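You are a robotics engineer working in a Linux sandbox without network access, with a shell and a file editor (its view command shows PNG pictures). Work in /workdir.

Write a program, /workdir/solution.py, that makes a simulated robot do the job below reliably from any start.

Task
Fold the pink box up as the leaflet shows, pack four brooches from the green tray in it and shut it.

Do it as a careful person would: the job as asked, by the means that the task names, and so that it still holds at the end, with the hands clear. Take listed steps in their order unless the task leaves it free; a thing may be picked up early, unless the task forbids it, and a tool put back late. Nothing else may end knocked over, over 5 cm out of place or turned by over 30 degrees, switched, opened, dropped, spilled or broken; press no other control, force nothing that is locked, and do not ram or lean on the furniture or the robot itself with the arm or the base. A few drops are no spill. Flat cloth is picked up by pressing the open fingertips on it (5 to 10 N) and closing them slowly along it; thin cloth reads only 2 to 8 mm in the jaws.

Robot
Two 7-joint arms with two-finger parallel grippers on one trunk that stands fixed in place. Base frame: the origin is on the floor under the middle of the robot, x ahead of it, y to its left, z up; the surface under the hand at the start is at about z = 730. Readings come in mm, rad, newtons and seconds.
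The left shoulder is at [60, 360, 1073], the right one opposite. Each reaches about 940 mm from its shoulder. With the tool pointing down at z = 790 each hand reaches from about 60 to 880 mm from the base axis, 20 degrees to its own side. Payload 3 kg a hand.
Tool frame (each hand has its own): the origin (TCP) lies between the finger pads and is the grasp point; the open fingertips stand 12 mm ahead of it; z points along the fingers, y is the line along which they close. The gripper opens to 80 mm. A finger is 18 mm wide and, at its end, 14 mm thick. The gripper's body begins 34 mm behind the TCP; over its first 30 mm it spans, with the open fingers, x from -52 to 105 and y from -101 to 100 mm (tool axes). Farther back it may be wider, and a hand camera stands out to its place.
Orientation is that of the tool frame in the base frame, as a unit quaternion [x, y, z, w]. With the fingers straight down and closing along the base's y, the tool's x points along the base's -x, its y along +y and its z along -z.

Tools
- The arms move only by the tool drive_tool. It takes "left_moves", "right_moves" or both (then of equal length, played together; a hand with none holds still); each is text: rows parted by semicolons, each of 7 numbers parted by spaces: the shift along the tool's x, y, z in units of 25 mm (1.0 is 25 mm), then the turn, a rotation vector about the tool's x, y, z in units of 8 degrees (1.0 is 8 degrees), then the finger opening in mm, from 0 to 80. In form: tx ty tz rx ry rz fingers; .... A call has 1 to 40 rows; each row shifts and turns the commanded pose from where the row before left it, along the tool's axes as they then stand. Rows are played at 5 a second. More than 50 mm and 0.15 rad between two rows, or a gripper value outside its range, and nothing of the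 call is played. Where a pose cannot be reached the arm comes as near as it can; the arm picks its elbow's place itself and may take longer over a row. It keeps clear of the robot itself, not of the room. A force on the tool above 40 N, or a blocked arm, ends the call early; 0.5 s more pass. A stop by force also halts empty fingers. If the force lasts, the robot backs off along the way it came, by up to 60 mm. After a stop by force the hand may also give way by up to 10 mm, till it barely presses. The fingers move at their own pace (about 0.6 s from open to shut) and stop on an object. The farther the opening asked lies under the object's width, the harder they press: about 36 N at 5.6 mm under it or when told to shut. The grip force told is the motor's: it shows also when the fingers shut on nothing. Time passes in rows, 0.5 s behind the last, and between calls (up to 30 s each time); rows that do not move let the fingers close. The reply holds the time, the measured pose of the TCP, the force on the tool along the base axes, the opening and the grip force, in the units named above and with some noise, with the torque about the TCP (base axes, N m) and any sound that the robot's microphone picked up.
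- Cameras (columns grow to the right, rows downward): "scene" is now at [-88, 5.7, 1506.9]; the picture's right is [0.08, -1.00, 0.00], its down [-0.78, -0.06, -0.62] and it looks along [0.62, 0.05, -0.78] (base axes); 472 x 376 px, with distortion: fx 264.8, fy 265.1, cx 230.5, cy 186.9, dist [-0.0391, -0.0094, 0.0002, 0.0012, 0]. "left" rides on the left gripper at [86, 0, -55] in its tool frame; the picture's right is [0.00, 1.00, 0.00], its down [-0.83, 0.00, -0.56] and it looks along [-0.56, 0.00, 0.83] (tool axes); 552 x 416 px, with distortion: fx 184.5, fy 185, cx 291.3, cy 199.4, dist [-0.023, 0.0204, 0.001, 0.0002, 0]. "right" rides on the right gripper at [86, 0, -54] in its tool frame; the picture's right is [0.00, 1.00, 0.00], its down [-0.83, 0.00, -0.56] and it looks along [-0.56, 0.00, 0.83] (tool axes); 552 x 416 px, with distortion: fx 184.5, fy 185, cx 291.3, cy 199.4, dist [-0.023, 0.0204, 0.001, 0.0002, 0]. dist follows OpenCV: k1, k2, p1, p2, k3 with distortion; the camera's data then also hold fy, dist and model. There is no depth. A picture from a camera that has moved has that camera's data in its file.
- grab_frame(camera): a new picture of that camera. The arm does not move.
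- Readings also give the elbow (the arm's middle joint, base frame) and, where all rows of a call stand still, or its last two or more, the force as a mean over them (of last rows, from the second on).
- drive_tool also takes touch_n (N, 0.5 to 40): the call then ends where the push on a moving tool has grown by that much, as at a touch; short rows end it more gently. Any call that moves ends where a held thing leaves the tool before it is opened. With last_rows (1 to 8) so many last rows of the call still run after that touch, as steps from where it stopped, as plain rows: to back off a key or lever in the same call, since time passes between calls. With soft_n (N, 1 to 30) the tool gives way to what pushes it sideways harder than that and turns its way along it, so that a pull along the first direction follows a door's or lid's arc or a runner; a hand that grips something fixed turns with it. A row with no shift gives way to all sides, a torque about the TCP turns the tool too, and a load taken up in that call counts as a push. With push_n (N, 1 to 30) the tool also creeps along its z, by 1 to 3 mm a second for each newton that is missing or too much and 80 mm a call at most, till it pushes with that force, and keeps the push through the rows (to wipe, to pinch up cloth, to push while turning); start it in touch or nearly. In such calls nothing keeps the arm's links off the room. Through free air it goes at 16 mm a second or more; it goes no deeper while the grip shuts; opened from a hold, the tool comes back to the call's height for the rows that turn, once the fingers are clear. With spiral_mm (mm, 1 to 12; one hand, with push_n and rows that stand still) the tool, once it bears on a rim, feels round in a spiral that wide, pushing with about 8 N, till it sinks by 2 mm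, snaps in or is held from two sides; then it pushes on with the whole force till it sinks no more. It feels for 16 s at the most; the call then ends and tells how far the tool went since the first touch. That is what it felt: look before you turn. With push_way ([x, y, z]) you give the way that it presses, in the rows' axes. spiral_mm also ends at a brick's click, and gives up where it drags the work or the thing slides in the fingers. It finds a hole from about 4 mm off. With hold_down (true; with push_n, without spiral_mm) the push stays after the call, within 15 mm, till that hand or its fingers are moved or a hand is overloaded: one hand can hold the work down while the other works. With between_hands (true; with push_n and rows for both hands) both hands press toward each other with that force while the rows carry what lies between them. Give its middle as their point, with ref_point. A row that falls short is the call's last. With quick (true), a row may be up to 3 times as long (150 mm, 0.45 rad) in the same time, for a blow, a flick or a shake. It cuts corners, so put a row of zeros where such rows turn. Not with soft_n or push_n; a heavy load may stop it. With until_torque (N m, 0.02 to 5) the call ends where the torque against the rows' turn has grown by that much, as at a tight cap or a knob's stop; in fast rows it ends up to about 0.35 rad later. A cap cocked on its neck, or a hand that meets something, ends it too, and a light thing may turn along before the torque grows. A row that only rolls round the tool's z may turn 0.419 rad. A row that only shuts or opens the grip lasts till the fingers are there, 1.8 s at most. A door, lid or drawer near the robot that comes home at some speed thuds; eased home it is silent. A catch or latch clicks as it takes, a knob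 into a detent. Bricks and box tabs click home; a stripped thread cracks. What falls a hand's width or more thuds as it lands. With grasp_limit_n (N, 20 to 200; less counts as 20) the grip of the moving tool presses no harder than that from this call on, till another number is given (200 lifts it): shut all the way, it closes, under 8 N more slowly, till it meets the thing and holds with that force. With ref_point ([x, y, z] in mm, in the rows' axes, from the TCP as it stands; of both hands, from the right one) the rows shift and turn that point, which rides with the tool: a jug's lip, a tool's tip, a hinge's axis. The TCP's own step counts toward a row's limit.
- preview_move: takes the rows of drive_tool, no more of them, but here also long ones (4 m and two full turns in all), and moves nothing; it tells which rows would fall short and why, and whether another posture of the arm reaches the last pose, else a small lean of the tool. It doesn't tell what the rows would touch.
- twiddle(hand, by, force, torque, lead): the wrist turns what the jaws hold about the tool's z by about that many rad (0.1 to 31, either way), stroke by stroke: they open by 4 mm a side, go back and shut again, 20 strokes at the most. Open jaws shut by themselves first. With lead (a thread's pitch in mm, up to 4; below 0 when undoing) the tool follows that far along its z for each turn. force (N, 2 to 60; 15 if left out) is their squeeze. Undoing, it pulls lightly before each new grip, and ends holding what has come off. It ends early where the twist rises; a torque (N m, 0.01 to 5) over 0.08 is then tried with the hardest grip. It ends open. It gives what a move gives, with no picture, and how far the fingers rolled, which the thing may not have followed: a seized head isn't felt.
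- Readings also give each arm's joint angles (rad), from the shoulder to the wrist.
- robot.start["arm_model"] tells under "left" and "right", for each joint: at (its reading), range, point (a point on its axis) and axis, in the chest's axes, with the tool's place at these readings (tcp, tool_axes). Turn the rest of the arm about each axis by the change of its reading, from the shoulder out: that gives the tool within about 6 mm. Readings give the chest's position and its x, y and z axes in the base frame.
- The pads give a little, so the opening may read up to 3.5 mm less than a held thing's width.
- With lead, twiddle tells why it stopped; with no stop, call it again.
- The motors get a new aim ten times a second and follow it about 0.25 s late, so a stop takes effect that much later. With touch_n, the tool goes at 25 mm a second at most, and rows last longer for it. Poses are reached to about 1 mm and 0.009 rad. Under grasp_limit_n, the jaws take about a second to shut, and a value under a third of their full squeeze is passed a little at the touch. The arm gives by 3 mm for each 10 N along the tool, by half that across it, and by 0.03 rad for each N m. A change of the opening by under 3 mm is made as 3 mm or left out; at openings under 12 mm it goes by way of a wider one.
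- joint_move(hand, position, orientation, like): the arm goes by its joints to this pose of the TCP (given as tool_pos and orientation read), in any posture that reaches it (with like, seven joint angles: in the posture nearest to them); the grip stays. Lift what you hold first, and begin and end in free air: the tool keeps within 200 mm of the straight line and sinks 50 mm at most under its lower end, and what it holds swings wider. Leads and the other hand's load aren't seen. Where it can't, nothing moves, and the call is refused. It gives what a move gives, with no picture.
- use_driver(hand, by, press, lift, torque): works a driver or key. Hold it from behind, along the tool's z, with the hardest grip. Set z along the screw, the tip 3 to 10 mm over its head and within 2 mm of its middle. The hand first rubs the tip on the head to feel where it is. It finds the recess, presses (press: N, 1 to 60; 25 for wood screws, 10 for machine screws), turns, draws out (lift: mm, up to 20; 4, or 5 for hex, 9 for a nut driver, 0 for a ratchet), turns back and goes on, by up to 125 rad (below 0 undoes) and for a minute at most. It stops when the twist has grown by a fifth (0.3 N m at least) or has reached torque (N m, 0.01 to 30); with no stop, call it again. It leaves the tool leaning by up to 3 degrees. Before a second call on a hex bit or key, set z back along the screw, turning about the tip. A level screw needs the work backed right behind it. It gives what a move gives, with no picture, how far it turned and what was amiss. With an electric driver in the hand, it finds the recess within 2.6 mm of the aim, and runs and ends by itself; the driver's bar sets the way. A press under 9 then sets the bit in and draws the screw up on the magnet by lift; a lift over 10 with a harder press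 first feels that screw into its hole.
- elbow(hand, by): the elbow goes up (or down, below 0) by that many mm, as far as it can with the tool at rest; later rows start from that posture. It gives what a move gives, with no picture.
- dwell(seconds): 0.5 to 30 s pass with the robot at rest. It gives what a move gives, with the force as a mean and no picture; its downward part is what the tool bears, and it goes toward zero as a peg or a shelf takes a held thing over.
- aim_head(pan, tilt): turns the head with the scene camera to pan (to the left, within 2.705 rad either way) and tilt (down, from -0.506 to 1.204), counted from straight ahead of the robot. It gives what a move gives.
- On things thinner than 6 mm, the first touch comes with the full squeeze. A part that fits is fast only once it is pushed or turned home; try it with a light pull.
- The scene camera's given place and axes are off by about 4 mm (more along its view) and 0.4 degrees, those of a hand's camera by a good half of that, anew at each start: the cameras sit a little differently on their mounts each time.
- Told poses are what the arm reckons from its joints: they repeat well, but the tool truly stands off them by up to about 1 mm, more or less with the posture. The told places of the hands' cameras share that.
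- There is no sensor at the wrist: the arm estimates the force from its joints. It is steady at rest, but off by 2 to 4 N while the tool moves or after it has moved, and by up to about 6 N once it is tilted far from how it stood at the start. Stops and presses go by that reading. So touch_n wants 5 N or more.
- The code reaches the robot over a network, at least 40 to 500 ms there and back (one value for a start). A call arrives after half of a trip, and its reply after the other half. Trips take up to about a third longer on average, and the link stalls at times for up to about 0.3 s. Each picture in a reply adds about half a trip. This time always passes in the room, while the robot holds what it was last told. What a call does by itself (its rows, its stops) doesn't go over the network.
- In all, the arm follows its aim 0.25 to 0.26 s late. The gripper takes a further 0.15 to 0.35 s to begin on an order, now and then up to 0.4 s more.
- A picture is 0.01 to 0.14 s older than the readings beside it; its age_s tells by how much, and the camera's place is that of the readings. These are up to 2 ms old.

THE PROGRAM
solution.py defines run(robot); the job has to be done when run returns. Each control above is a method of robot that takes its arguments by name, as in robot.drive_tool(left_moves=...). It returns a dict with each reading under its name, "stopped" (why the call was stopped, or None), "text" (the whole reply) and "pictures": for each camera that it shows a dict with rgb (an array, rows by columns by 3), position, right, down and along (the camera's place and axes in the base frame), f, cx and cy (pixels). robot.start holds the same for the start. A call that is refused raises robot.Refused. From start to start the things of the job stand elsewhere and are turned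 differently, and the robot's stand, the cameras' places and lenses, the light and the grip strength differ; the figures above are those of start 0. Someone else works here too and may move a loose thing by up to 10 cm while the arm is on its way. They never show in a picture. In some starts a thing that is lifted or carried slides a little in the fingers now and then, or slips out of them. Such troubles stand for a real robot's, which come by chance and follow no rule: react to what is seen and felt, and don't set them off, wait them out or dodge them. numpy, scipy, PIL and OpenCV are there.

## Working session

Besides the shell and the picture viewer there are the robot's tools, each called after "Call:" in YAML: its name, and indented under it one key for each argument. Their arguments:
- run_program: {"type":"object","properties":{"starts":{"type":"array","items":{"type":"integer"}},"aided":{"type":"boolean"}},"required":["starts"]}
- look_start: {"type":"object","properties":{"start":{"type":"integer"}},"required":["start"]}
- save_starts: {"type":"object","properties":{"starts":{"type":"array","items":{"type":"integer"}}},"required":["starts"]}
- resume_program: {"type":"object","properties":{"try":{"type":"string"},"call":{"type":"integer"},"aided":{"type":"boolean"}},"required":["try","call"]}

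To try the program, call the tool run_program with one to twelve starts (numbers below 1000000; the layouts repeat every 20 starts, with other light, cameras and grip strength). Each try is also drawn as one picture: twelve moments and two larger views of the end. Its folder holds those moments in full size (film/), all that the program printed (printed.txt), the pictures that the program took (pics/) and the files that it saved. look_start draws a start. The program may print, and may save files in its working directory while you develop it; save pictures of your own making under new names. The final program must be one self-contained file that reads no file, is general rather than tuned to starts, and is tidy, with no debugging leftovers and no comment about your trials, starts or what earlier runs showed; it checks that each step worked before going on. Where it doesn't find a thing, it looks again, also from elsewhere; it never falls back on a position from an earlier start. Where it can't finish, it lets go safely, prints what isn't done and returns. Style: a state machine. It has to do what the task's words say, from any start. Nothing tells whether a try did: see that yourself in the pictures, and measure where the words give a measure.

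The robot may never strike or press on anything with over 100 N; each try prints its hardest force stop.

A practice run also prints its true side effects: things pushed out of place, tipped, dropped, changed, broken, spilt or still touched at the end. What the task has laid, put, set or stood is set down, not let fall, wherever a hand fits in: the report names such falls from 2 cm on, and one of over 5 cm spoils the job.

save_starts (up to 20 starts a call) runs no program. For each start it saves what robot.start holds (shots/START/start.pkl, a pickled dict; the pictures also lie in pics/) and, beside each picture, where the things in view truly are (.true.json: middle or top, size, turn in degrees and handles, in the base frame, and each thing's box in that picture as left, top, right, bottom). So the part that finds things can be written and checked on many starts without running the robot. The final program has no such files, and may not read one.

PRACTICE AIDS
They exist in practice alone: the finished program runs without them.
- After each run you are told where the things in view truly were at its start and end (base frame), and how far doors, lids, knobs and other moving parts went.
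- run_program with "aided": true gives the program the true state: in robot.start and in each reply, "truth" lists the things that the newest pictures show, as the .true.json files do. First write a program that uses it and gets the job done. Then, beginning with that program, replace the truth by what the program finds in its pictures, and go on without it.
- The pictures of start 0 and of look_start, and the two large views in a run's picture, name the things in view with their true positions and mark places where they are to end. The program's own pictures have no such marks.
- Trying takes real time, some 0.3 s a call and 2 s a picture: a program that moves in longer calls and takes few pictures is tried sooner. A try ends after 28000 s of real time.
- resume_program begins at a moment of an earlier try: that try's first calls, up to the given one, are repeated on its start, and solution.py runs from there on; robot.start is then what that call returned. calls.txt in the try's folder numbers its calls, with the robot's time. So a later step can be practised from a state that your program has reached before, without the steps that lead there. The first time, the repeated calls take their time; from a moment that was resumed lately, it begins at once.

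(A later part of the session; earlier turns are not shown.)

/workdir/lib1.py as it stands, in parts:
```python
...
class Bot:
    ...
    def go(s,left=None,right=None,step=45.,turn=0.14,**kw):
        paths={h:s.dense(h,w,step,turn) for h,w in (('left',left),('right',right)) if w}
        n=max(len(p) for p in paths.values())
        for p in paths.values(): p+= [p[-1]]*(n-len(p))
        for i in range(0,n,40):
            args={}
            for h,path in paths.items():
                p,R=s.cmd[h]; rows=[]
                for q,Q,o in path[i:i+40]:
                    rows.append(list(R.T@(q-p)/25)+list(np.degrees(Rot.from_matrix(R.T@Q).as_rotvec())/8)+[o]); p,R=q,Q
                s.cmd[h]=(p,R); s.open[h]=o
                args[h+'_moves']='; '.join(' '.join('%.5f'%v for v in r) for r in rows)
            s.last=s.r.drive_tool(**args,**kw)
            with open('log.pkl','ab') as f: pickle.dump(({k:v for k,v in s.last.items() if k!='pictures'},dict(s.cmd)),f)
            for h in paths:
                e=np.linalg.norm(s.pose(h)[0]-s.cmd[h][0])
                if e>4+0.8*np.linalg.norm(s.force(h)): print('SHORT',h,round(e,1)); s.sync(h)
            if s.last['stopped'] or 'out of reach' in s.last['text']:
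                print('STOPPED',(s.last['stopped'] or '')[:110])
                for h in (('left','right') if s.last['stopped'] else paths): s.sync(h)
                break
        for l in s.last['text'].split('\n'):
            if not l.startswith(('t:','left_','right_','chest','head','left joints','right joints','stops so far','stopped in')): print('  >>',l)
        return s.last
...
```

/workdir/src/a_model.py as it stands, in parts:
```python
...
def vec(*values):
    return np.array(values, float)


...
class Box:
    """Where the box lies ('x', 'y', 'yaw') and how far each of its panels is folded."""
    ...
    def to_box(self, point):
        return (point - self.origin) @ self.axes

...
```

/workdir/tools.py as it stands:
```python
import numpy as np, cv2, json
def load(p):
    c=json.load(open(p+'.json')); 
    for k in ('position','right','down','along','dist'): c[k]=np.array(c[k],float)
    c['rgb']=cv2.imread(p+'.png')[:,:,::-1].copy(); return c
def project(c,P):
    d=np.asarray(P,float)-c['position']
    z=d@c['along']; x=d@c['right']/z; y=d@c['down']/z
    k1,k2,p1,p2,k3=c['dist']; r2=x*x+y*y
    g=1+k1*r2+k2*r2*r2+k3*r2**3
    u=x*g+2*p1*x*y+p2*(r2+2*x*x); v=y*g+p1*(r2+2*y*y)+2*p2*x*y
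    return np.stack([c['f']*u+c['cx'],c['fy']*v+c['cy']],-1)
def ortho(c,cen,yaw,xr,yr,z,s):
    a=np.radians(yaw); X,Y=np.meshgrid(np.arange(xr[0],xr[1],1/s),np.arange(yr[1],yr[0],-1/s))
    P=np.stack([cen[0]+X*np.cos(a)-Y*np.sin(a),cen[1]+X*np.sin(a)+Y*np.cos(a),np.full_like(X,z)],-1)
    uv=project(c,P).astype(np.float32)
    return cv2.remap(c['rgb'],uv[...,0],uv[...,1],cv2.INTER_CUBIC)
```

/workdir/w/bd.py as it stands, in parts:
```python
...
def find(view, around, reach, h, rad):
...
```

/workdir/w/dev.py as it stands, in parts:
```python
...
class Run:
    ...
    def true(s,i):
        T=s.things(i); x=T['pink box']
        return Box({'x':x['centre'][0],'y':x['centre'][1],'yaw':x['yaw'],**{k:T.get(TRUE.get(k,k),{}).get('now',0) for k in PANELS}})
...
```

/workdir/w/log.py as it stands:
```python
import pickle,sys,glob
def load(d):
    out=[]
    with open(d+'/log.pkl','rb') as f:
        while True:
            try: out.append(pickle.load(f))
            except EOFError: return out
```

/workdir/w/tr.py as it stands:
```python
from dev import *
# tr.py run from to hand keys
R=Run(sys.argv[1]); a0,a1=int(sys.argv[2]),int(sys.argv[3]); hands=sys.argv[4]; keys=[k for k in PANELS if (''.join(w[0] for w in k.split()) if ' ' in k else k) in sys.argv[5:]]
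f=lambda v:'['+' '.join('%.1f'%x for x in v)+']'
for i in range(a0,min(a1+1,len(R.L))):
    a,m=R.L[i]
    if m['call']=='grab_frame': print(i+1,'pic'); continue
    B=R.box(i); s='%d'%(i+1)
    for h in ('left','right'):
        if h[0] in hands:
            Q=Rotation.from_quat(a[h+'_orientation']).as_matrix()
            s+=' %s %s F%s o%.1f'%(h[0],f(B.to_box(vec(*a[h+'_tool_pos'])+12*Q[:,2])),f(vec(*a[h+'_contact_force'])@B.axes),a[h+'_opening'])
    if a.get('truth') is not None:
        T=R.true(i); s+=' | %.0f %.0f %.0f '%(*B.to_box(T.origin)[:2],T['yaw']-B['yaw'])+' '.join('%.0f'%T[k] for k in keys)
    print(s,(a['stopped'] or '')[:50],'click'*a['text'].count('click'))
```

Call:
run_program:
  starts: [13,1,3,2,5,6,8,9]
  aided: true

```text
start 13: the program ran to its end; ended at 709 s after 362 calls; force stops 1, the hardest at 45 N; side effects: none; picture: runs/061_start13/film.png
truly, at the start (base frame, mm): pink box middle [552.0, 282.0, 731.0], turned 9.0 degrees; brooch middle [594.0, -96.0, 746.0], turned 163.0 degrees; pink box inside top [552.0, 284.0, 733.0], turned 9.0 degrees; brooch middle [616.0, 7.0, 746.0], turned -157.0 degrees; brooch middle [553.0, -33.0, 746.0], turned 123.0 degrees; brooch middle [657.0, -56.0, 746.0], turned -117.0 degrees; pink box left side middle [447.0, 266.0, 731.0], turned to -0.0 degrees (shut 90.0, open 0.0); pink box left back ear middle [433.0, 360.0, 731.0], turned to 0.0 degrees (shut 90.0, open 0.0); pink box left front ear middle [463.0, 169.0, 731.0], turned to -0.0 degrees (shut 90.0, open 0.0); pink box back wall middle [537.0, 377.0, 731.0], turned to -0.0 degrees (shut 90.0, open 0.0); pink box front wall middle [567.0, 187.0, 731.0], turned to -0.0 degrees (shut 90.0, open 0.0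); pink box wall top middle [572.0, 159.0, 731.0], turned to -0.0 degrees (shut 90.0, open 0.0); green tray middle [606.0, -44.0, 735.0], turned -57.0 degrees; pink box inner wall middle [576.0, 132.0, 731.0], turned to 0.0 degrees (shut 90.0, open 0.0); pink box left lid wing middle [428.0, 455.0, 731.0], turned to 0.0 degrees (shut 90.0, open 0.0); pink box right side middle [657.0, 299.0, 731.0], turned to -0.0 degrees (shut 90.0, open 0.0)
truly, at the end (base frame, mm): pink box lid middle [434.0, 153.0, 779.0], turned to 93.7 degrees (shut 90.0, open 0.0); pink box wall top middle [432.0, 77.0, 781.0], turned to 78.9 degrees (shut 90.0, open 0.0); pink box front wall middle [432.0, 74.0, 756.0], turned to 89.5 degrees (shut 90.0, open 0.0); pink box back wall middle [435.0, 218.0, 756.0], turned to 87.5 degrees (shut 90.0, open 0.0); pink box inner wall middle [433.0, 81.0, 758.0], turned to 100.1 degrees (shut 90.0, open 0.0); pink box lid flap middle [433.0, 85.0, 758.0], turned to 86.0 degrees (shut 90.0, open 0.0); pink box left lid wing middle [357.0, 152.0, 760.0], turned to 89.0 degrees (shut 90.0, open 0.0); pink box left side middle [352.0, 147.0, 756.0], turned to 89.6 degrees (shut 90.0, open 0.0); pink box right side middle [515.0, 144.0, 756.0], turned to 89.6 degrees (shut 90.0, open 0.0); green tray middle [606.0, -44.0, 735.0], turned -57.0 degrees; box leaflet middle [842.0, 336.0, 863.0], turned -72.0 degrees
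truly, parts that move: pink box left side turns from 90 (shut) to 0 (open) degrees: -0 at the start, -0 to 150.9 on the way, 89.6 at the end; pink box left back ear turns from 90 (shut) to 0 (open) degrees: 0 at the start, -41.8 to 172 on the way, 89.4 at the end; pink box left front ear turns from 90 (shut) to 0 (open) degrees: -0 at the start, -41.9 to 161.9 on the way, 89.6 at the end; pink box back wall turns from 90 (shut) to 0 (open) degrees: -0 at the start, -0.2 to 90.5 on the way, 87.5 at the end; pink box front wall turns from 90 (shut) to 0 (open) degrees: -0 at the start, -0 to 92.1 on the way, 89.5 at the end; pink box wall top turns from 90 (shut) to 0 (open) degrees: -0 at the start, -0.1 to 87.9 on the way, 78.9 at the end; pink box inner wall turns from 90 (shut) to 0 (open) degrees: 0 at the start, 0 to 107.5 on the way, 100.1 at the end; pink box left lid wing turns from 90 (shut) to 0 (open) degrees: 0 at the start, 0 to 172 on the way, 89 at the end
The box is folded, packed and shut.
slide_blank*2

start 1: the program ran to its end; ended at 755 s after 407 calls; force stops 1, the hardest at 40 N; side effects: none; picture: runs/061_start1/film.png
truly, at the start (base frame, mm): pink box middle [528.0, 312.0, 731.0], turned -12.0 degrees; brooch middle [597.0, -114.0, 746.0], turned -174.0 degrees; pink box inside top [528.0, 313.0, 733.0], turned -12.0 degrees; brooch middle [664.0, -31.0, 746.0], turned -54.0 degrees; brooch middle [589.0, -40.0, 746.0], turned -94.0 degrees; brooch middle [672.0, -106.0, 746.0], turned -134.0 degrees; pink box right side middle [632.0, 290.0, 731.0], turned to -0.0 degrees (shut 90.0, open 0.0); pink box right back ear middle [651.0, 384.0, 731.0], turned to 0.0 degrees (shut 90.0, open 0.0); pink box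 right front ear middle [613.0, 195.0, 731.0], turned to -0.0 degrees (shut 90.0, open 0.0); box leaflet middle [823.0, 365.0, 863.0], turned -89.0 degrees; pink box front wall middle [509.0, 217.0, 731.0], turned to -0.0 degrees (shut 90.0, open 0.0); pink box back wall middle [547.0, 406.0, 731.0], turned to -0.0 degrees (shut 90.0, open 0.0); green tray middle [631.0, -73.0, 735.0], turned 6.0 degrees; pink box wall top middle [503.0, 190.0, 731.0], turned to -0.0 degrees (shut 90.0, open 0.0); pink box inner wall middle [498.0, 163.0, 731.0], turned to 0.0 degrees (shut 90.0, open 0.0); pink box left side middle [424.0, 333.0, 731.0], turned to -0.0 degrees (shut 90.0, open 0.0)
truly, at the end (base frame, mm): pink box lid middle [435.0, 121.0, 778.0], turned to 94.4 degrees (shut 90.0, open 0.0); pink box wall top middle [432.0, 46.0, 781.0], turned to 80.3 degrees (shut 90.0, open 0.0); pink box back wall middle [437.0, 187.0, 756.0], turned to 87.7 degrees (shut 90.0, open 0.0); pink box front wall middle [432.0, 42.0, 756.0], turned to 89.5 degrees (shut 90.0, open 0.0); pink box inner wall middle [432.0, 50.0, 757.0], turned to 98.8 degrees (shut 90.0, open 0.0); pink box lid flap middle [433.0, 54.0, 756.0], turned to 85.4 degrees (shut 90.0, open 0.0); pink box left side middle [353.0, 117.0, 756.0], turned to 89.7 degrees (shut 90.0, open 0.0); pink box right side middle [516.0, 112.0, 756.0], turned to 89.7 degrees (shut 90.0, open 0.0); green tray middle [631.0, -73.0, 735.0], turned 6.0 degrees
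truly, parts that move: pink box right side turns from 90 (shut) to 0 (open) degrees: -0 at the start, -0 to 149.4 on the way, 89.7 at the end; pink box right back ear turns from 90 (shut) to 0 (open) degrees: 0 at the start, -36.5 to 172 on the way, 90.6 at the end; pink box right front ear turns from 90 (shut) to 0 (open) degrees: -0 at the start, -36.6 to 159.1 on the way, 89.6 at the end; pink box front wall turns from 90 (shut) to 0 (open) degrees: -0 at the start, -0 to 91.2 on the way, 89.5 at the end; pink box back wall turns from 90 (shut) to 0 (open) degrees: -0 at the start, -0.4 to 90.5 on the way, 87.7 at the end; pink box wall top turns from 90 (shut) to 0 (open) degrees: -0 at the start, -0.1 to 87.7 on the way, 80.3 at the end; pink box inner wall turns from 90 (shut) to 0 (open) degrees: 0 at the start, 0 to 111 on the way, 98.8 at the end; pink box left side turns from 90 (shut) to 0 (open) degrees: -0 at the start, -0 to 153 on the way, 89.7 at the end
lock_front: the right hand fell short
  at call 203
The box is folded, packed and shut.
slide_blank*2 lock_front*2

start 3: the program ran to its end; ended at 1063 s after 395 calls; force stops 3, the hardest at 42 N; side effects: none; picture: runs/061_start3/film.png
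truly, at the start (base frame, mm): pink box middle [651.0, 265.0, 731.0], turned -7.0 degrees; brooch middle [599.0, -172.0, 746.0], turned 101.0 degrees; pink box inside top [651.0, 267.0, 733.0], turned -7.0 degrees; brooch middle [695.0, -126.0, 746.0], turned -19.0 degrees; brooch middle [624.0, -101.0, 746.0], turned 21.0 degrees; brooch middle [670.0, -196.0, 746.0], turned 61.0 degrees; green tray middle [647.0, -149.0, 735.0], turned 161.0 degrees; pink box left back ear middle [558.0, 374.0, 731.0], turned to 0.0 degrees (shut 90.0, open 0.0); pink box back wall middle [663.0, 361.0, 731.0], turned to -0.0 degrees (shut 90.0, open 0.0); pink box left side middle [546.0, 279.0, 731.0], turned to -0.0 degrees (shut 90.0, open 0.0); pink box left lid wing middle [580.0, 466.0, 731.0], turned to 0.0 degrees (shut 90.0, open 0.0); pink box lid middle [674.0, 451.0, 731.0], turned to 0.0 degrees (shut 90.0, open 0.0); pink box right back ear middle [768.0, 347.0, 731.0], turned to 0.0 degrees (shut 90.0, open 0.0); pink box left front ear middle [534.0, 182.0, 731.0], turned to -0.0 degrees (shut 90.0, open 0.0); pink box right lid wing middle [770.0, 442.0, 731.0], turned to 0.0 degrees (shut 90.0, open 0.0); pink box right side middle [757.0, 252.0, 731.0], turned to -0.0 degrees (shut 90.0, open 0.0)
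truly, at the end (base frame, mm): pink box middle [526.0, 169.0, 731.0], turned 4.0 degrees; brooch middle [599.0, -172.0, 746.0], turned 101.0 degrees; pink box inside top [526.0, 171.0, 733.0], turned 4.0 degrees; brooch middle [695.0, -126.0, 746.0], turned -19.0 degrees; brooch middle [624.0, -101.0, 746.0], turned 21.0 degrees; brooch middle [670.0, -196.0, 746.0], turned 61.0 degrees; pink box left back ear middle [462.0, 234.0, 761.0], turned to 88.9 degrees (shut 90.0, open 0.0); pink box right back ear middle [579.0, 240.0, 759.0], turned to 90.3 degrees (shut 90.0, open 0.0); pink box wall top middle [533.0, 51.0, 734.0], turned to 131.7 degrees (shut 90.0, open 0.0); pink box left front ear middle [472.0, 96.0, 762.0], turned to 88.2 degrees (shut 90.0, open 0.0); pink box right side middle [610.0, 174.0, 756.0], turned to 82.7 degrees (shut 90.0, open 0.0); pink box left side middle [439.0, 164.0, 756.0], turned to 78.0 degrees (shut 90.0, open 0.0); pink box back wall middle [520.0, 265.0, 732.0], turned to 0.0 degrees (shut 90.0, open 0.0); pink box inner wall middle [531.0, 77.0, 736.0], turned to 50.4 degrees (shut 90.0, open 0.0); pink box front wall middle [532.0, 73.0, 732.0], turned to 0.0 degrees (shut 90.0, open 0.0); pink box right front ear middle [585.0, 107.0, 760.0], turned to 95.5 degrees (shut 90.0, open 0.0)
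truly, parts that move: pink box left back ear turns from 90 (shut) to 0 (open) degrees: 0 at the start, -52.4 to 172 on the way, 88.9 at the end; pink box back wall turns from 90 (shut) to 0 (open) degrees: -0 at the start, -2.1 to 0.3 on the way, 0 at the end; pink box left side turns from 90 (shut) to 0 (open) degrees: -0 at the start, -0.1 to 153.8 on the way, 78 at the end; pink box left lid wing turns from 90 (shut) to 0 (open) degrees: 0 at the start, 0 to 0.3 on the way, 0.3 at the end; pink box lid turns from 90 (shut) to 0 (open) degrees: 0 at the start, 0 to 0.4 on the way, -0 at the end; pink box right back ear turns from 90 (shut) to 0 (open) degrees: 0 at the start, -33.3 to 172 on the way, 90.3 at the end; pink box left front ear turns from 90 (shut) to 0 (open) degrees: -0 at the start, -52.4 to 160.3 on the way, 88.2 at the end; pink box right lid wing turns from 90 (shut) to 0 (open) degrees: 0 at the start, 0 to 0.4 on the way, 0.3 at the end
lock_front: the inner wall did not come upright
  at call 161
lock_front: stopped in row 4 (right hand): the force on the tool passed its limit at 40 N (the readings are from after the stop); the commanded pose is now the measured one
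  at call 198
lock_front: the inner wall did not come upright
  at call 222
lock_front: the inner wall did not come upright
  at call 246
lock_front: the box seems to have been moved
  at call 298
assess: the box is not where it was
  at call 311
assess: the box is not where it was
  at call 327
assess: the box is not where it was
  at call 343
survey: the right hand fell short
  at call 345
assess: the box is not where it was
  at call 361
assess: the box is not where it was
  at call 377
assess: the box is not where it was
  at call 393
  at call 394
Not done: the box is not folded up; only 0 of 4 brooches are packed; the lid is not shut
survey*8 slide_blank*2 fold_ear1-1*2 lock_front*6 slide_box*2

start 2: the program ran to its end; ended at 683 s after 370 calls; force stops 0; side effects: none; picture: runs/061_start2/film.png
truly, at the start (base frame, mm): pink box middle [592.0, 222.0, 731.0], turned -2.0 degrees; brooch middle [579.0, -208.0, 746.0], turned 131.0 degrees; pink box inside top [592.0, 224.0, 733.0], turned -2.0 degrees; brooch middle [654.0, -207.0, 746.0], turned -149.0 degrees; brooch middle [653.0, -132.0, 746.0], turned 171.0 degrees; brooch middle [578.0, -133.0, 746.0], turned 91.0 degrees; pink box front wall middle [588.0, 126.0, 731.0], turned to -0.0 degrees (shut 90.0, open 0.0); pink box wall top middle [587.0, 98.0, 731.0], turned to -0.0 degrees (shut 90.0, open 0.0); pink box left side middle [485.0, 225.0, 731.0], turned to -0.0 degrees (shut 90.0, open 0.0); pink box right side middle [698.0, 218.0, 731.0], turned to -0.0 degrees (shut 90.0, open 0.0); pink box back wall middle [595.0, 318.0, 731.0], turned to -0.0 degrees (shut 90.0, open 0.0); green tray middle [617.0, -170.0, 735.0], turned -89.0 degrees; pink box left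 front ear middle [482.0, 128.0, 731.0], turned to -0.0 degrees (shut 90.0, open 0.0); pink box inner wall middle [586.0, 70.0, 731.0], turned to 0.0 degrees (shut 90.0, open 0.0); pink box right front ear middle [694.0, 121.0, 731.0], turned to -0.0 degrees (shut 90.0, open 0.0); pink box left back ear middle [489.0, 321.0, 731.0], turned to 0.0 degrees (shut 90.0, open 0.0)
truly, at the end (base frame, mm): pink box wall top middle [477.0, 18.0, 781.0], turned to 78.7 degrees (shut 90.0, open 0.0); pink box lid middle [480.0, 92.0, 777.0], turned to 93.6 degrees (shut 90.0, open 0.0); pink box front wall middle [477.0, 15.0, 756.0], turned to 89.5 degrees (shut 90.0, open 0.0); pink box back wall middle [483.0, 158.0, 756.0], turned to 89.2 degrees (shut 90.0, open 0.0); pink box inner wall middle [477.0, 22.0, 758.0], turned to 100.3 degrees (shut 90.0, open 0.0); pink box left side middle [399.0, 90.0, 756.0], turned to 89.6 degrees (shut 90.0, open 0.0); pink box right side middle [562.0, 83.0, 756.0], turned to 89.6 degrees (shut 90.0, open 0.0); green tray middle [617.0, -170.0, 735.0], turned -89.0 degrees; box leaflet middle [890.0, 254.0, 863.0], turned -95.0 degrees
truly, parts that move: pink box front wall turns from 90 (shut) to 0 (open) degrees: -0 at the start, -0 to 91.1 on the way, 89.5 at the end; pink box wall top turns from 90 (shut) to 0 (open) degrees: -0 at the start, -0.1 to 81.7 on the way, 78.7 at the end; pink box left side turns from 90 (shut) to 0 (open) degrees: -0 at the start, -0.4 to 153.7 on the way, 89.6 at the end; pink box right side turns from 90 (shut) to 0 (open) degrees: -0 at the start, -0 to 152 on the way, 89.6 at the end; pink box back wall turns from 90 (shut) to 0 (open) degrees: -0 at the start, -0.3 to 90.5 on the way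, 89.2 at the end; pink box left front ear turns from 90 (shut) to 0 (open) degrees: -0 at the start, -52 to 160 on the way, 89.6 at the end; pink box inner wall turns from 90 (shut) to 0 (open) degrees: 0 at the start, 0 to 108.5 on the way, 100.3 at the end; pink box right front ear turns from 90 (shut) to 0 (open) degrees: -0 at the start, -45.7 to 159.8 on the way, 89.6 at the end
lock_front: the right hand fell short
  at call 163
The box is folded, packed and shut.
slide_blank*2

start 5: the program ran to its end; ended at 772 s after 384 calls; force stops 0; side effects: none; picture: runs/061_start5/film.png
truly, at the start (base frame, mm): pink box middle [504.0, 180.0, 731.0], turned 26.0 degrees; brooch middle [675.0, -160.0, 746.0], turned -29.0 degrees; pink box inside top [503.0, 181.0, 733.0], turned 26.0 degrees; brooch middle [639.0, -225.0, 746.0], turned 51.0 degrees; brooch middle [573.0, -189.0, 746.0], turned 91.0 degrees; brooch middle [609.0, -123.0, 746.0], turned 11.0 degrees; pink box right front ear middle [642.0, 139.0, 731.0], turned to -0.0 degrees (shut 90.0, open 0.0); box leaflet middle [789.0, 286.0, 863.0], turned -81.0 degrees; pink box front wall middle [546.0, 94.0, 731.0], turned to -0.0 degrees (shut 90.0, open 0.0); pink box wall top middle [559.0, 69.0, 731.0], turned to -0.0 degrees (shut 90.0, open 0.0); pink box right side middle [599.0, 227.0, 731.0], turned to -0.0 degrees (shut 90.0, open 0.0); pink box inner wall middle [571.0, 44.0, 731.0], turned to -0.0 degrees (shut 90.0, open 0.0); pink box right back ear middle [556.0, 313.0, 731.0], turned to 0.0 degrees (shut 90.0, open 0.0); pink box left front ear middle [452.0, 46.0, 731.0], turned to -0.0 degrees (shut 90.0, open 0.0); green tray middle [624.0, -175.0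, 735.0], turned 151.0 degrees; pink box back wall middle [461.0, 266.0, 731.0], turned to -0.0 degrees (shut 90.0, open 0.0)
truly, at the end (base frame, mm): pink box lid middle [441.0, 98.0, 779.0], turned to 94.0 degrees (shut 90.0, open 0.0); pink box wall top middle [441.0, 22.0, 781.0], turned to 78.9 degrees (shut 90.0, open 0.0); pink box back wall middle [441.0, 164.0, 756.0], turned to 87.5 degrees (shut 90.0, open 0.0); pink box front wall middle [441.0, 19.0, 756.0], turned to 89.5 degrees (shut 90.0, open 0.0); pink box inner wall middle [441.0, 26.0, 758.0], turned to 100.1 degrees (shut 90.0, open 0.0); pink box lid flap middle [441.0, 31.0, 757.0], turned to 85.8 degrees (shut 90.0, open 0.0); pink box left lid wing middle [363.0, 96.0, 760.0], turned to 89.1 degrees (shut 90.0, open 0.0); pink box right lid wing middle [518.0, 95.0, 760.0], turned to 89.5 degrees (shut 90.0, open 0.0); pink box left side middle [359.0, 91.0, 756.0], turned to 89.7 degrees (shut 90.0, open 0.0); pink box right side middle [522.0, 91.0, 756.0], turned to 89.7 degrees (shut 90.0, open 0.0); green tray middle [624.0, -175.0, 735.0], turned 151.0 degrees; box leaflet middle [789.0, 286.0, 863.0], turned -81.0 degrees
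truly, parts that move: pink box right front ear turns from 90 (shut) to 0 (open) degrees: -0 at the start, -38.9 to 161.7 on the way, 89.6 at the end; pink box front wall turns from 90 (shut) to 0 (open) degrees: -0 at the start, -0 to 91.1 on the way, 89.5 at the end; pink box wall top turns from 90 (shut) to 0 (open) degrees: -0 at the start, -0.1 to 81.6 on the way, 78.9 at the end; pink box right side turns from 90 (shut) to 0 (open) degrees: -0 at the start, -0 to 150.1 on the way, 89.7 at the end; pink box inner wall turns from 90 (shut) to 0 (open) degrees: -0 at the start, -0 to 108.3 on the way, 100.1 at the end; pink box right back ear turns from 90 (shut) to 0 (open) degrees: 0 at the start, -38.8 to 172 on the way, 89.7 at the end; pink box left front ear turns from 90 (shut) to 0 (open) degrees: -0 at the start, -43.2 to 160.9 on the way, 89.6 at the end; pink box back wall turns from 90 (shut) to 0 (open) degrees: -0 at the start, -0.1 to 90.5 on the way, 87.5 at the end
The box is folded, packed and shut.
slide_blank*4

start 6: the program ran to its end; ended at 779 s after 358 calls; force stops 0; side effects: none; picture: runs/061_start6/film.png
truly, at the start (base frame, mm): pink box middle [551.0, 183.0, 731.0], turned 5.0 degrees; brooch middle [537.0, -165.0, 746.0], turned 59.0 degrees; pink box inside top [551.0, 184.0, 733.0], turned 5.0 degrees; brooch middle [608.0, -141.0, 746.0], turned 19.0 degrees; brooch middle [561.0, -236.0, 746.0], turned 139.0 degrees; brooch middle [632.0, -211.0, 746.0], turned 99.0 degrees; green tray middle [585.0, -189.0, 735.0], turned -161.0 degrees; pink box left side middle [445.0, 174.0, 731.0], turned to -0.0 degrees (shut 90.0, open 0.0); pink box front wall middle [559.0, 87.0, 731.0], turned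 to -0.0 degrees (shut 90.0, open 0.0); pink box back wall middle [543.0, 279.0, 731.0], turned to -0.0 degrees (shut 90.0, open 0.0); pink box left front ear middle [453.0, 77.0, 731.0], turned to -0.0 degrees (shut 90.0, open 0.0); pink box left back ear middle [438.0, 269.0, 731.0], turned to 0.0 degrees (shut 90.0, open 0.0); pink box wall top middle [561.0, 59.0, 731.0], turned to -0.0 degrees (shut 90.0, open 0.0); pink box right side middle [657.0, 191.0, 731.0], turned to -0.0 degrees (shut 90.0, open 0.0); pink box inner wall middle [563.0, 31.0, 731.0], turned to 0.0 degrees (shut 90.0, open 0.0); pink box right front ear middle [664.0, 94.0, 731.0], turned to -0.0 degrees (shut 90.0, open 0.0)
truly, at the end (base frame, mm): pink box lid middle [441.0, 96.0, 779.0], turned to 93.7 degrees (shut 90.0, open 0.0); pink box wall top middle [437.0, 21.0, 781.0], turned to 78.8 degrees (shut 90.0, open 0.0); pink box front wall middle [437.0, 17.0, 756.0], turned to 89.5 degrees (shut 90.0, open 0.0); pink box back wall middle [444.0, 161.0, 756.0], turned to 87.7 degrees (shut 90.0, open 0.0); pink box inner wall middle [437.0, 24.0, 758.0], turned to 100.2 degrees (shut 90.0, open 0.0); pink box lid flap middle [437.0, 29.0, 757.0], turned to 86.1 degrees (shut 90.0, open 0.0); pink box left lid wing middle [363.0, 97.0, 760.0], turned to 89.3 degrees (shut 90.0, open 0.0); pink box left side middle [359.0, 93.0, 756.0], turned to 89.8 degrees (shut 90.0, open 0.0); pink box right side middle [522.0, 85.0, 756.0], turned to 89.7 degrees (shut 90.0, open 0.0); green tray middle [585.0, -189.0, 735.0], turned -161.0 degrees; box leaflet middle [833.0, 267.0, 863.0], turned -101.0 degrees
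truly, parts that move: pink box left side turns from 90 (shut) to 0 (open) degrees: -0 at the start, -0 to 152.2 on the way, 89.8 at the end; pink box front wall turns from 90 (shut) to 0 (open) degrees: -0 at the start, -0 to 91.6 on the way, 89.5 at the end; pink box back wall turns from 90 (shut) to 0 (open) degrees: -0 at the start, -0.2 to 90.6 on the way, 87.7 at the end; pink box left front ear turns from 90 (shut) to 0 (open) degrees: -0 at the start, -47 to 161.5 on the way, 89.6 at the end; pink box left back ear turns from 90 (shut) to 0 (open) degrees: 0 at the start, -46.9 to 172 on the way, 91.1 at the end; pink box wall top turns from 90 (shut) to 0 (open) degrees: -0 at the start, -0.1 to 85.5 on the way, 78.8 at the end; pink box right side turns from 90 (shut) to 0 (open) degrees: -0 at the start, -0 to 150 on the way, 89.7 at the end; pink box inner wall turns from 90 (shut) to 0 (open) degrees: 0 at the start, 0 to 106.4 on the way, 100.2 at the end
The box is folded, packed and shut.
slide_blank*2

start 8: the program ran to its end; ended at 846 s after 435 calls; force stops 0; side effects: none; picture: runs/061_start8/film.png
truly, at the start (base frame, mm): pink box middle [632.0, 150.0, 731.0], turned 29.0 degrees; brooch middle [588.0, -134.0, 746.0], turned -94.0 degrees; pink box inside top [631.0, 152.0, 733.0], turned 29.0 degrees; brooch middle [546.0, -196.0, 746.0], turned -174.0 degrees; brooch middle [526.0, -92.0, 746.0], turned -134.0 degrees; brooch middle [484.0, -154.0, 746.0], turned 146.0 degrees; pink box left back ear middle [493.0, 184.0, 731.0], turned to 0.0 degrees (shut 90.0, open 0.0); pink box back wall middle [586.0, 235.0, 731.0], turned to -0.0 degrees (shut 90.0, open 0.0); pink box left side middle [538.0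, 99.0, 731.0], turned to -0.0 degrees (shut 90.0, open 0.0); pink box left lid wing middle [457.0, 272.0, 731.0], turned to 0.0 degrees (shut 90.0, open 0.0); pink box lid middle [542.0, 315.0, 731.0], turned to 0.0 degrees (shut 90.0, open 0.0); pink box front wall middle [678.0, 66.0, 731.0], turned to -0.0 degrees (shut 90.0, open 0.0); pink box left front ear middle [585.0, 14.0, 731.0], turned to -0.0 degrees (shut 90.0, open 0.0); pink box right back ear middle [679.0, 285.0, 731.0], turned to 0.0 degrees (shut 90.0, open 0.0); pink box right side middle [725.0, 201.0, 731.0], turned to -0.0 degrees (shut 90.0, open 0.0); pink box wall top middle [691.0, 41.0, 731.0], turned to -0.0 degrees (shut 90.0, open 0.0)
truly, at the end (base frame, mm): pink box lid middle [486.0, 96.0, 778.0], turned to 94.2 degrees (shut 90.0, open 0.0); pink box wall top middle [482.0, 21.0, 781.0], turned to 78.9 degrees (shut 90.0, open 0.0); green tray middle [537.0, -144.0, 735.0], turned -34.0 degrees; pink box front wall middle [482.0, 18.0, 756.0], turned to 89.5 degrees (shut 90.0, open 0.0); pink box back wall middle [489.0, 162.0, 756.0], turned to 87.5 degrees (shut 90.0, open 0.0); pink box inner wall middle [483.0, 25.0, 758.0], turned to 100.1 degrees (shut 90.0, open 0.0); pink box left side middle [404.0, 93.0, 756.0], turned to 89.7 degrees (shut 90.0, open 0.0); pink box right side middle [567.0, 85.0, 756.0], turned to 89.7 degrees (shut 90.0, open 0.0); box leaflet middle [890.0, 150.0, 863.0], turned -80.0 degrees
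truly, parts that move: pink box left back ear turns from 90 (shut) to 0 (open) degrees: 0 at the start, -49.9 to 172 on the way, 89.6 at the end; pink box back wall turns from 90 (shut) to 0 (open) degrees: -0 at the start, -0.1 to 90.5 on the way, 87.5 at the end; pink box left side turns from 90 (shut) to 0 (open) degrees: -0 at the start, -0 to 153.1 on the way, 89.7 at the end; pink box left lid wing turns from 90 (shut) to 0 (open) degrees: 0 at the start, 0 to 172 on the way, 88.8 at the end; pink box lid turns from 90 (shut) to 0 (open) degrees: 0 at the start, -0.2 to 94.2 on the way, 94.2 at the end; pink box front wall turns from 90 (shut) to 0 (open) degrees: -0 at the start, -0 to 91.7 on the way, 89.5 at the end; pink box left front ear turns from 90 (shut) to 0 (open) degrees: -0 at the start, -49.9 to 162.2 on the way, 89.6 at the end; pink box right back ear turns from 90 (shut) to 0 (open) degrees: 0 at the start, -33.1 to 172 on the way, 89.6 at the end
fold_flap: the right hand fell short
  at call 232
fold_flap: the right hand fell short
  at call 243
fold_flap: the right hand fell short
  at call 254
fold_flap: the right hand fell short
  at call 265
fold_flap: the right hand fell short
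  at call 276
fold_flap: the right hand fell short
  at call 287
The box is folded, packed and shut.
slide_blank*2 fold_flap*7 stow_brooch0*2

start 9: the program ran to its end; ended at 773 s after 375 calls; force stops 0; side effects: none; picture: runs/061_start9/film.png
truly, at the start (base frame, mm): pink box middle [585.0, 206.0, 731.0], turned -2.0 degrees; brooch middle [542.0, -150.0, 746.0], turned 40.0 degrees; pink box inside top [585.0, 208.0, 733.0], turned -2.0 degrees; brooch middle [532.0, -256.0, 746.0], turned 160.0 degrees; brooch middle [484.0, -198.0, 746.0], turned 80.0 degrees; brooch middle [590.0, -208.0, 746.0], turned 120.0 degrees; green tray middle [537.0, -203.0, 735.0], turned -140.0 degrees; box leaflet middle [815.0, 190.0, 863.0], turned -89.0 degrees; pink box front wall middle [582.0, 110.0, 731.0], turned to -0.0 degrees (shut 90.0, open 0.0); pink box right side middle [691.0, 203.0, 731.0], turned to -0.0 degrees (shut 90.0, open 0.0); pink box right front ear middle [688.0, 106.0, 731.0], turned to -0.0 degrees (shut 90.0, open 0.0); pink box wall top middle [582.0, 82.0, 731.0], turned to -0.0 degrees (shut 90.0, open 0.0); pink box inner wall middle [581.0, 55.0, 731.0], turned to 0.0 degrees (shut 90.0, open 0.0); pink box back wall middle [588.0, 302.0, 731.0], turned to -0.0 degrees (shut 90.0, open 0.0); pink box left side middle [479.0, 209.0, 731.0], turned to -0.0 degrees (shut 90.0, open 0.0); pink box right back ear middle [694.0, 299.0, 731.0], turned to 0.0 degrees (shut 90.0, open 0.0)
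truly, at the end (base frame, mm): pink box lid middle [433.0, 97.0, 778.0], turned to 94.7 degrees (shut 90.0, open 0.0); pink box wall top middle [430.0, 21.0, 781.0], turned to 79.4 degrees (shut 90.0, open 0.0); pink box front wall middle [430.0, 18.0, 756.0], turned to 89.5 degrees (shut 90.0, open 0.0); pink box back wall middle [436.0, 162.0, 756.0], turned to 87.6 degrees (shut 90.0, open 0.0); pink box inner wall middle [431.0, 25.0, 758.0], turned to 99.6 degrees (shut 90.0, open 0.0); pink box lid flap middle [431.0, 30.0, 755.0], turned to 85.0 degrees (shut 90.0, open 0.0); pink box left side middle [351.0, 93.0, 756.0], turned to 89.7 degrees (shut 90.0, open 0.0); pink box right side middle [515.0, 87.0, 756.0], turned to 89.7 degrees (shut 90.0, open 0.0); green tray middle [537.0, -203.0, 735.0], turned -140.0 degrees; box leaflet middle [815.0, 190.0, 863.0], turned -89.0 degrees
truly, parts that move: pink box front wall turns from 90 (shut) to 0 (open) degrees: -0 at the start, -0 to 91.5 on the way, 89.5 at the end; pink box right side turns from 90 (shut) to 0 (open) degrees: -0 at the start, -0 to 151.4 on the way, 89.7 at the end; pink box right front ear turns from 90 (shut) to 0 (open) degrees: -0 at the start, -43.7 to 161.9 on the way, 89.6 at the end; pink box wall top turns from 90 (shut) to 0 (open) degrees: -0 at the start, -0.1 to 85.2 on the way, 79.4 at the end; pink box inner wall turns from 90 (shut) to 0 (open) degrees: 0 at the start, 0 to 107.9 on the way, 99.6 at the end; pink box back wall turns from 90 (shut) to 0 (open) degrees: -0 at the start, -0.1 to 90.6 on the way, 87.6 at the end; pink box left side turns from 90 (shut) to 0 (open) degrees: -0 at the start, -0 to 153.9 on the way, 89.7 at the end; pink box right back ear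 turns from 90 (shut) to 0 (open) degrees: 0 at the start, -43.6 to 172 on the way, 89.4 at the end
The box is folded, packed and shut.
slide_blank*2 stow_brooch0*2
```

```bash
cd /workdir/w; sed -n 5,16p ../runs/061_start3/dev.txt | cut -c1-170; python3 - <<'EOF'
from dev import *
for s in (1,2,3,5,6,8,9,13):
    R=Run('061_start%d'%s); n=0
    for i,(a,m) in enumerate(R.L):
        for l in a.get('text','').split('\n'):
            if 'out of reach' in l and n<3: n+=1; print(s,i+1,l[:11],l[l.find(':'):][:130])
        if a.get('stopped') and 'changed by' not in a['stopped']: print(s,i+1,a['stopped'][:90])
EOF
python3 tr.py 061_start3 143 160 r fw wt iw ffe nfe fs ns
```

```text
[81 t180] fold_ear 1 -1 m0.0 a0.88 true 543 207 y-1 err 0.4 -1.9 -0.6 | fs 80/82 fbe -19/-17 ffe -19/-17 ns 86/84 nbe -29/-30 nfe -32/-30
[95 t210] fold_ear 1 1 m0.0 a0.84 true 544 208 y-2 err -0.5 -2.4 -0.5 | fs 80/83 fbe -19/-17 ffe 101/88 ns 86/84 nbe -29/-30 nfe -32/-30
[109 t240] fold_ear -1 -1 m0.0 a0.86 true 545 209 y-3 err 0.2 -2.2 -0.3 | fs 80/83 fbe 89/92 ffe 101/87 ns 86/84 nbe -29/-30 nfe -32/-30
[123 t271] fold_ear -1 1 m0.0 a0.86 true 545 208 y-3 err 0.4 -2.3 -0.9 | fs 80/83 fbe 89/92 ffe 101/87 ns 86/85 nbe -29/-30 nfe 85/89
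[137 t302] lock_front m0.0 a0.82 true 546 206 y-4 err 0.3 -1.6 -0.8 | fs 80/83 fbe 89/92 ffe 101/87 ns 86/85 nbe 88/92 nfe 85/88
[161] let_go
[170 t386] slide_box m0.1 a0.68 true 519 159 y15 err -0.5 -0.1 -0.2 | fw 4/2 wt 39/94 iw 68/8 fs 72/77 fbe 89/91 ffe 21/88 ns 86/81 nbe 88/91 nfe 85/89
[181 t415] fold_ear 1 -1 m0.0 a0.69 true 532 192 y0 err -0.5 -0.7 -0.9 | fw 4/2 wt 39/94 iw 68/8 fs 83/83 fbe 89/91 ffe 21/88 ns 86/81 nbe 88/91 nfe 85/88
[195 t455] lock_front m0.1 a0.65 true 532 194 y-1 err -0.4 -0.8 -1.1 | fw 4/1 wt 39/75 iw 68/5 fs 83/83 fbe 89/91 ffe 92/88 ns 86/81 nbe 88/90 nfe 85/86
[198] let_go
[203 t482] lock_front m0.0 a0.71 true 532 193 y-1 err 0.5 -0.7 -1.1 | fw 2/-0 wt 45/75 iw 41/6 fs 83/83 fbe 89/91 ffe 92/87 ns 86/81 nbe 88/90 nfe 85/86
[222] let_go
1 164 stopped in row 5 (right hand): the force on the tool passed its limit at 40 N (the reading
1 307 left hand o : row 1
2 253 left hand o : row 1
2 269 left hand o : row 1
2 290 left hand o : row 1
3 17 stopped in row 18 (left hand): the force on the tool passed its limit at 40 N (the reading
3 198 stopped in row 4 (right hand): the force on the tool passed its limit at 40 N (the reading
3 289 stopped in row 1 (right hand): the force on the tool passed its limit at 42 N (the reading
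5 269 left hand o : row 1
6 243 left hand o : row 1
8 232 right hand  : row 9 (row 9: the arm would meet the other arm; short by 16.0 mm and 0.0 rad)
8 243 right hand  : row 9 (row 9: the arm would meet the other arm; short by 19.0 mm and 0.0 rad)
8 254 right hand  : row 9 (row 9: the arm would meet the other arm; short by 23.0 mm and 0.0 rad)
9 35 left hand o : row 1
9 85 left hand o : row 1
9 114 left hand o : row 1
13 151 stopped in row 5 (right hand): the force on the tool passed its limit at 45 N (the reading
13 246 left hand o : row 1
13 282 left hand o : row 1
144 r [42.8 -175.5 37.5] F[-1.5 -3.1 -1.3] o0.0 | 1 5 -0 14 9 8 84 0 87 85 88  
145 r [42.6 -110.8 85.0] F[-1.2 -2.9 1.0] o0.0 | 1 6 -0 41 40 14 84 0 87 85 88  
146 r [42.0 -85.7 77.0] F[-0.5 -1.5 0.4] o0.0 | 0 5 -0 40 71 12 84 0 87 85 88  
147 r [42.2 -56.8 45.4] F[-0.5 -5.4 0.7] o37.4 | 0 5 -0 21 128 8 84 0 103 84 104  
148 r [42.0 -56.0 45.3] F[0.1 -3.1 0.2] o37.1 | 0 8 -0 18 128 8 83 0 95 84 95  
149 r [41.7 -55.0 32.7] F[0.1 0.4 3.8] o37.1 | -1 9 -0 10 140 7 83 0 95 84 95  
150 r [42.1 -58.1 17.0] F[0.1 0.1 3.7] o29.9 | -0 11 -0 4 155 7 82 0 101 84 101  
151 r [42.4 -64.6 24.8] F[0.3 8.0 15.3] o12.2 | 0 8 -0 -10 156 6 81 0 90 84 91  
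152 r [42.1 -61.7 14.6] F[-1.6 0.1 9.4] o23.1 | 0 8 -0 -0 158 7 83 0 100 84 100  
153 r [41.3 -63.7 20.9] F[-1.5 7.6 16.9] o11.9 | -2 3 1 -8 157 8 80 0 95 83 95  
154 r [42.5 -62.7 12.4] F[0.3 -2.7 5.0] o22.1 | -1 0 1 -0 157 14 80 0 105 83 106  
155 r [41.9 -64.9 14.5] F[-0.7 1.6 10.0] o2.7 | -13 -17 12 1 153 17 78 0 103 82 105  
156 r [41.7 -63.2 9.6] F[0.1 -2.8 5.0] o22.1 | -13 -26 12 4 155 20 77 0 112 82 113  
157 r [41.8 -67.6 10.5] F[-0.1 2.0 4.8] o2.7 | -19 -31 19 3 154 21 78 0 110 82 112  
158 r [42.2 -62.6 9.1] F[2.2 -1.5 4.2] o21.8 | -17 -36 19 4 155 21 78 0 111 81 112  
159 r [41.3 -66.8 9.5] F[-0.1 1.0 3.6] o2.7 | -20 -32 20 3 155 21 79 0 111 81 112  
160 r [41.5 -62.6 9.3] F[1.2 -2.4 3.9] o21.8 | -18 -36 20 3 155 21 79 0 111 81 112  
161 r [41.4 -62.3 9.1] F[0.6 -0.4 2.7] o70.0 | -18 -59 19 2 155 21 79 0 111 81 111  
```

```bash
cd /workdir/w; cat > fwr.py <<'EOF'
from dev import *
for r in sys.argv[1:]:
    R=Run(r)
    for i,(a,m) in enumerate(R.L):
        if 'left_opening' in a and m['box']:
            B=Box(m['box']); p=B.to_box(vec(*a['right_tool_pos']))
            if abs(p[0]-42)<4 and abs(p[1]+90)<5 and 80<p[2]<95 and a['left_opening']<5:
                s='%s #%d x%.0f '%(r,i+1,B['x'])
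                for k in (i-5,i-3,i-2,i-1,i,i+1):
                    T=R.true(k); d=B.to_box(T.origin)
                    s+='| %.0f,%.0f,%.0f %.0f %.0f %.0f '%(d[0],d[1],T['yaw']-B['yaw'],T['front wall'],T['wall top'],T['inner wall'])
                T=R.true(i-1)
                print(s,'ears %.0f %.0f sides %.0f %.0f'%(T['far front ear'],T['near front ear'],T['far side'],T['near side']))
EOF
python3 fwr.py 061_start{1,2,3,5,6,8,9,13} 060_start{0,1,4,7,10,13,16} 059_start{1,14,17}
```

```text
061_start1 #146 x461 | 0,1,-0 0 -0 0 | 1,1,-0 0 -0 0 | 1,1,-0 18 9 8 | 0,2,-0 64 9 8 | 0,2,-0 85 5 5 | 0,2,-0 91 58 32  ears 86 87 sides 84 84
061_start2 #147 x484 | 1,2,0 0 -0 0 | 1,2,0 0 -0 0 | 1,2,0 17 9 8 | 1,3,-1 64 9 8 | 1,3,-1 84 5 4 | 1,3,0 91 59 30  ears 88 85 sides 84 84
061_start3 #146 x546 | 0,3,-0 0 -0 0 | 0,4,-0 0 -0 0 | 1,5,-0 14 9 8 | 1,6,-0 41 40 14 | 0,5,-0 40 71 12 | 0,5,-0 21 128 8  ears 87 88 sides 84 85
061_start3 #231 x536 | -1,1,1 -0 83 6 | -1,1,1 -0 83 6 | -1,1,1 -0 83 6 | -0,0,1 -0 83 9 | -1,1,1 -1 82 9 | 0,2,-0 -0 127 11  ears 87 86 sides 83 80
061_start5 #167 x464 | -0,0,-0 0 -0 0 | 2,-0,1 0 -0 0 | 1,0,1 19 9 8 | 1,0,1 66 9 8 | 1,0,1 86 6 5 | 1,0,-0 91 58 31  ears 88 88 sides 84 84
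061_start6 #146 x457 | 1,2,0 0 -0 0 | 2,2,0 0 -0 0 | 1,2,0 18 9 8 | 1,3,0 65 8 7 | 1,3,0 85 5 4 | 1,4,0 92 62 22  ears 87 89 sides 84 84
061_start8 #147 x494 | 1,2,0 0 -0 0 | 2,2,0 0 -0 0 | 2,2,0 16 10 9 | 2,3,0 64 9 8 | 2,3,0 84 5 5 | 2,4,0 92 63 20  ears 87 88 sides 84 84
061_start9 #153 x467 | 1,2,-0 0 -0 0 | 1,1,1 0 -0 0 | 1,2,-0 17 9 8 | 1,3,-0 64 9 8 | 1,2,-0 84 5 5 | 1,3,-0 92 63 21  ears 87 88 sides 84 85
061_start13 #147 x464 | 1,1,0 0 -0 0 | 1,1,0 0 -0 0 | 1,1,0 18 9 8 | 1,2,0 66 8 7 | 1,2,0 85 5 5 | 1,3,-1 92 61 19  ears 87 88 sides 84 83
060_start0 #142 x463 | 0,2,-0 0 -0 0 | 1,1,-0 0 -0 0 | 0,1,-0 14 12 10 | 1,2,-0 55 26 11 | 0,2,-0 78 20 6 | 0,2,-0 90 78 12  ears 87 80 sides 90 85
060_start1 #152 x458 | 0,1,0 0 -0 0 | 0,1,0 0 -0 0 | -1,1,0 13 13 11 | 0,1,0 40 48 10 | -1,1,-1 44 72 11 | -1,1,-1 90 64 8  ears 86 76 sides 90 83
060_start4 #142 x461 | 1,1,-0 0 -0 0 | 1,1,-0 0 -0 0 | 0,1,-0 14 12 11 | 1,2,-0 51 33 11 | 1,1,-0 54 60 12 | 0,1,-0 90 63 9  ears 87 79 sides 90 84
060_start7 #157 x458 | 2,2,-0 0 -0 0 | 2,2,-0 0 -0 0 | 1,3,-0 13 12 10 | 1,3,-0 44 44 11 | 1,3,-0 46 69 12 | 1,2,-0 88 65 9  ears 87 77 sides 90 84
060_start10 #133 x555 | -0,1,-0 0 -0 0 | 1,1,-0 0 -0 0 | -0,1,1 14 12 10 | -0,2,-0 58 20 10 | -0,2,-0 80 15 6 | -0,3,-0 91 70 19  ears 87 82 sides 89 84
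060_start13 #141 x463 | 2,-0,0 0 -0 0 | 1,1,0 -0 -0 0 | 1,0,0 15 12 11 | 1,1,0 58 22 10 | 1,1,0 81 17 6 | 1,1,0 91 27 12  ears 88 80 sides 90 83
060_start16 #142 x457 | -0,2,-0 0 -0 0 | 1,2,1 0 -0 0 | -0,2,1 15 12 10 | -0,3,-0 58 20 10 | -0,3,-0 81 15 6 | 1,3,-0 90 64 22  ears 88 81 sides 90 84
059_start1 #162 x440 | 0,-0,0 0 -0 0 | 1,-0,0 0 -0 0 | 0,-0,0 14 11 10 | 0,1,0 51 33 11 | 0,1,0 54 60 12 | 0,1,0 90 78 11  ears 87 76 sides 90 78
059_start14 #143 x539 | 1,2,-0 -0 -0 0 | 1,2,-0 -0 -0 0 | 1,1,-0 13 13 11 | 2,1,-0 49 37 11 | 1,2,-0 53 61 12 | 1,2,-0 90 74 11  ears 87 75 sides 90 77
059_start17 #146 x500 | -0,2,0 0 -0 0 | 1,2,0 -0 -0 0 | -0,1,0 15 12 10 | 1,2,0 56 24 10 | 1,2,0 79 18 6 | 1,2,0 91 74 12  ears 88 77 sides 90 77
```

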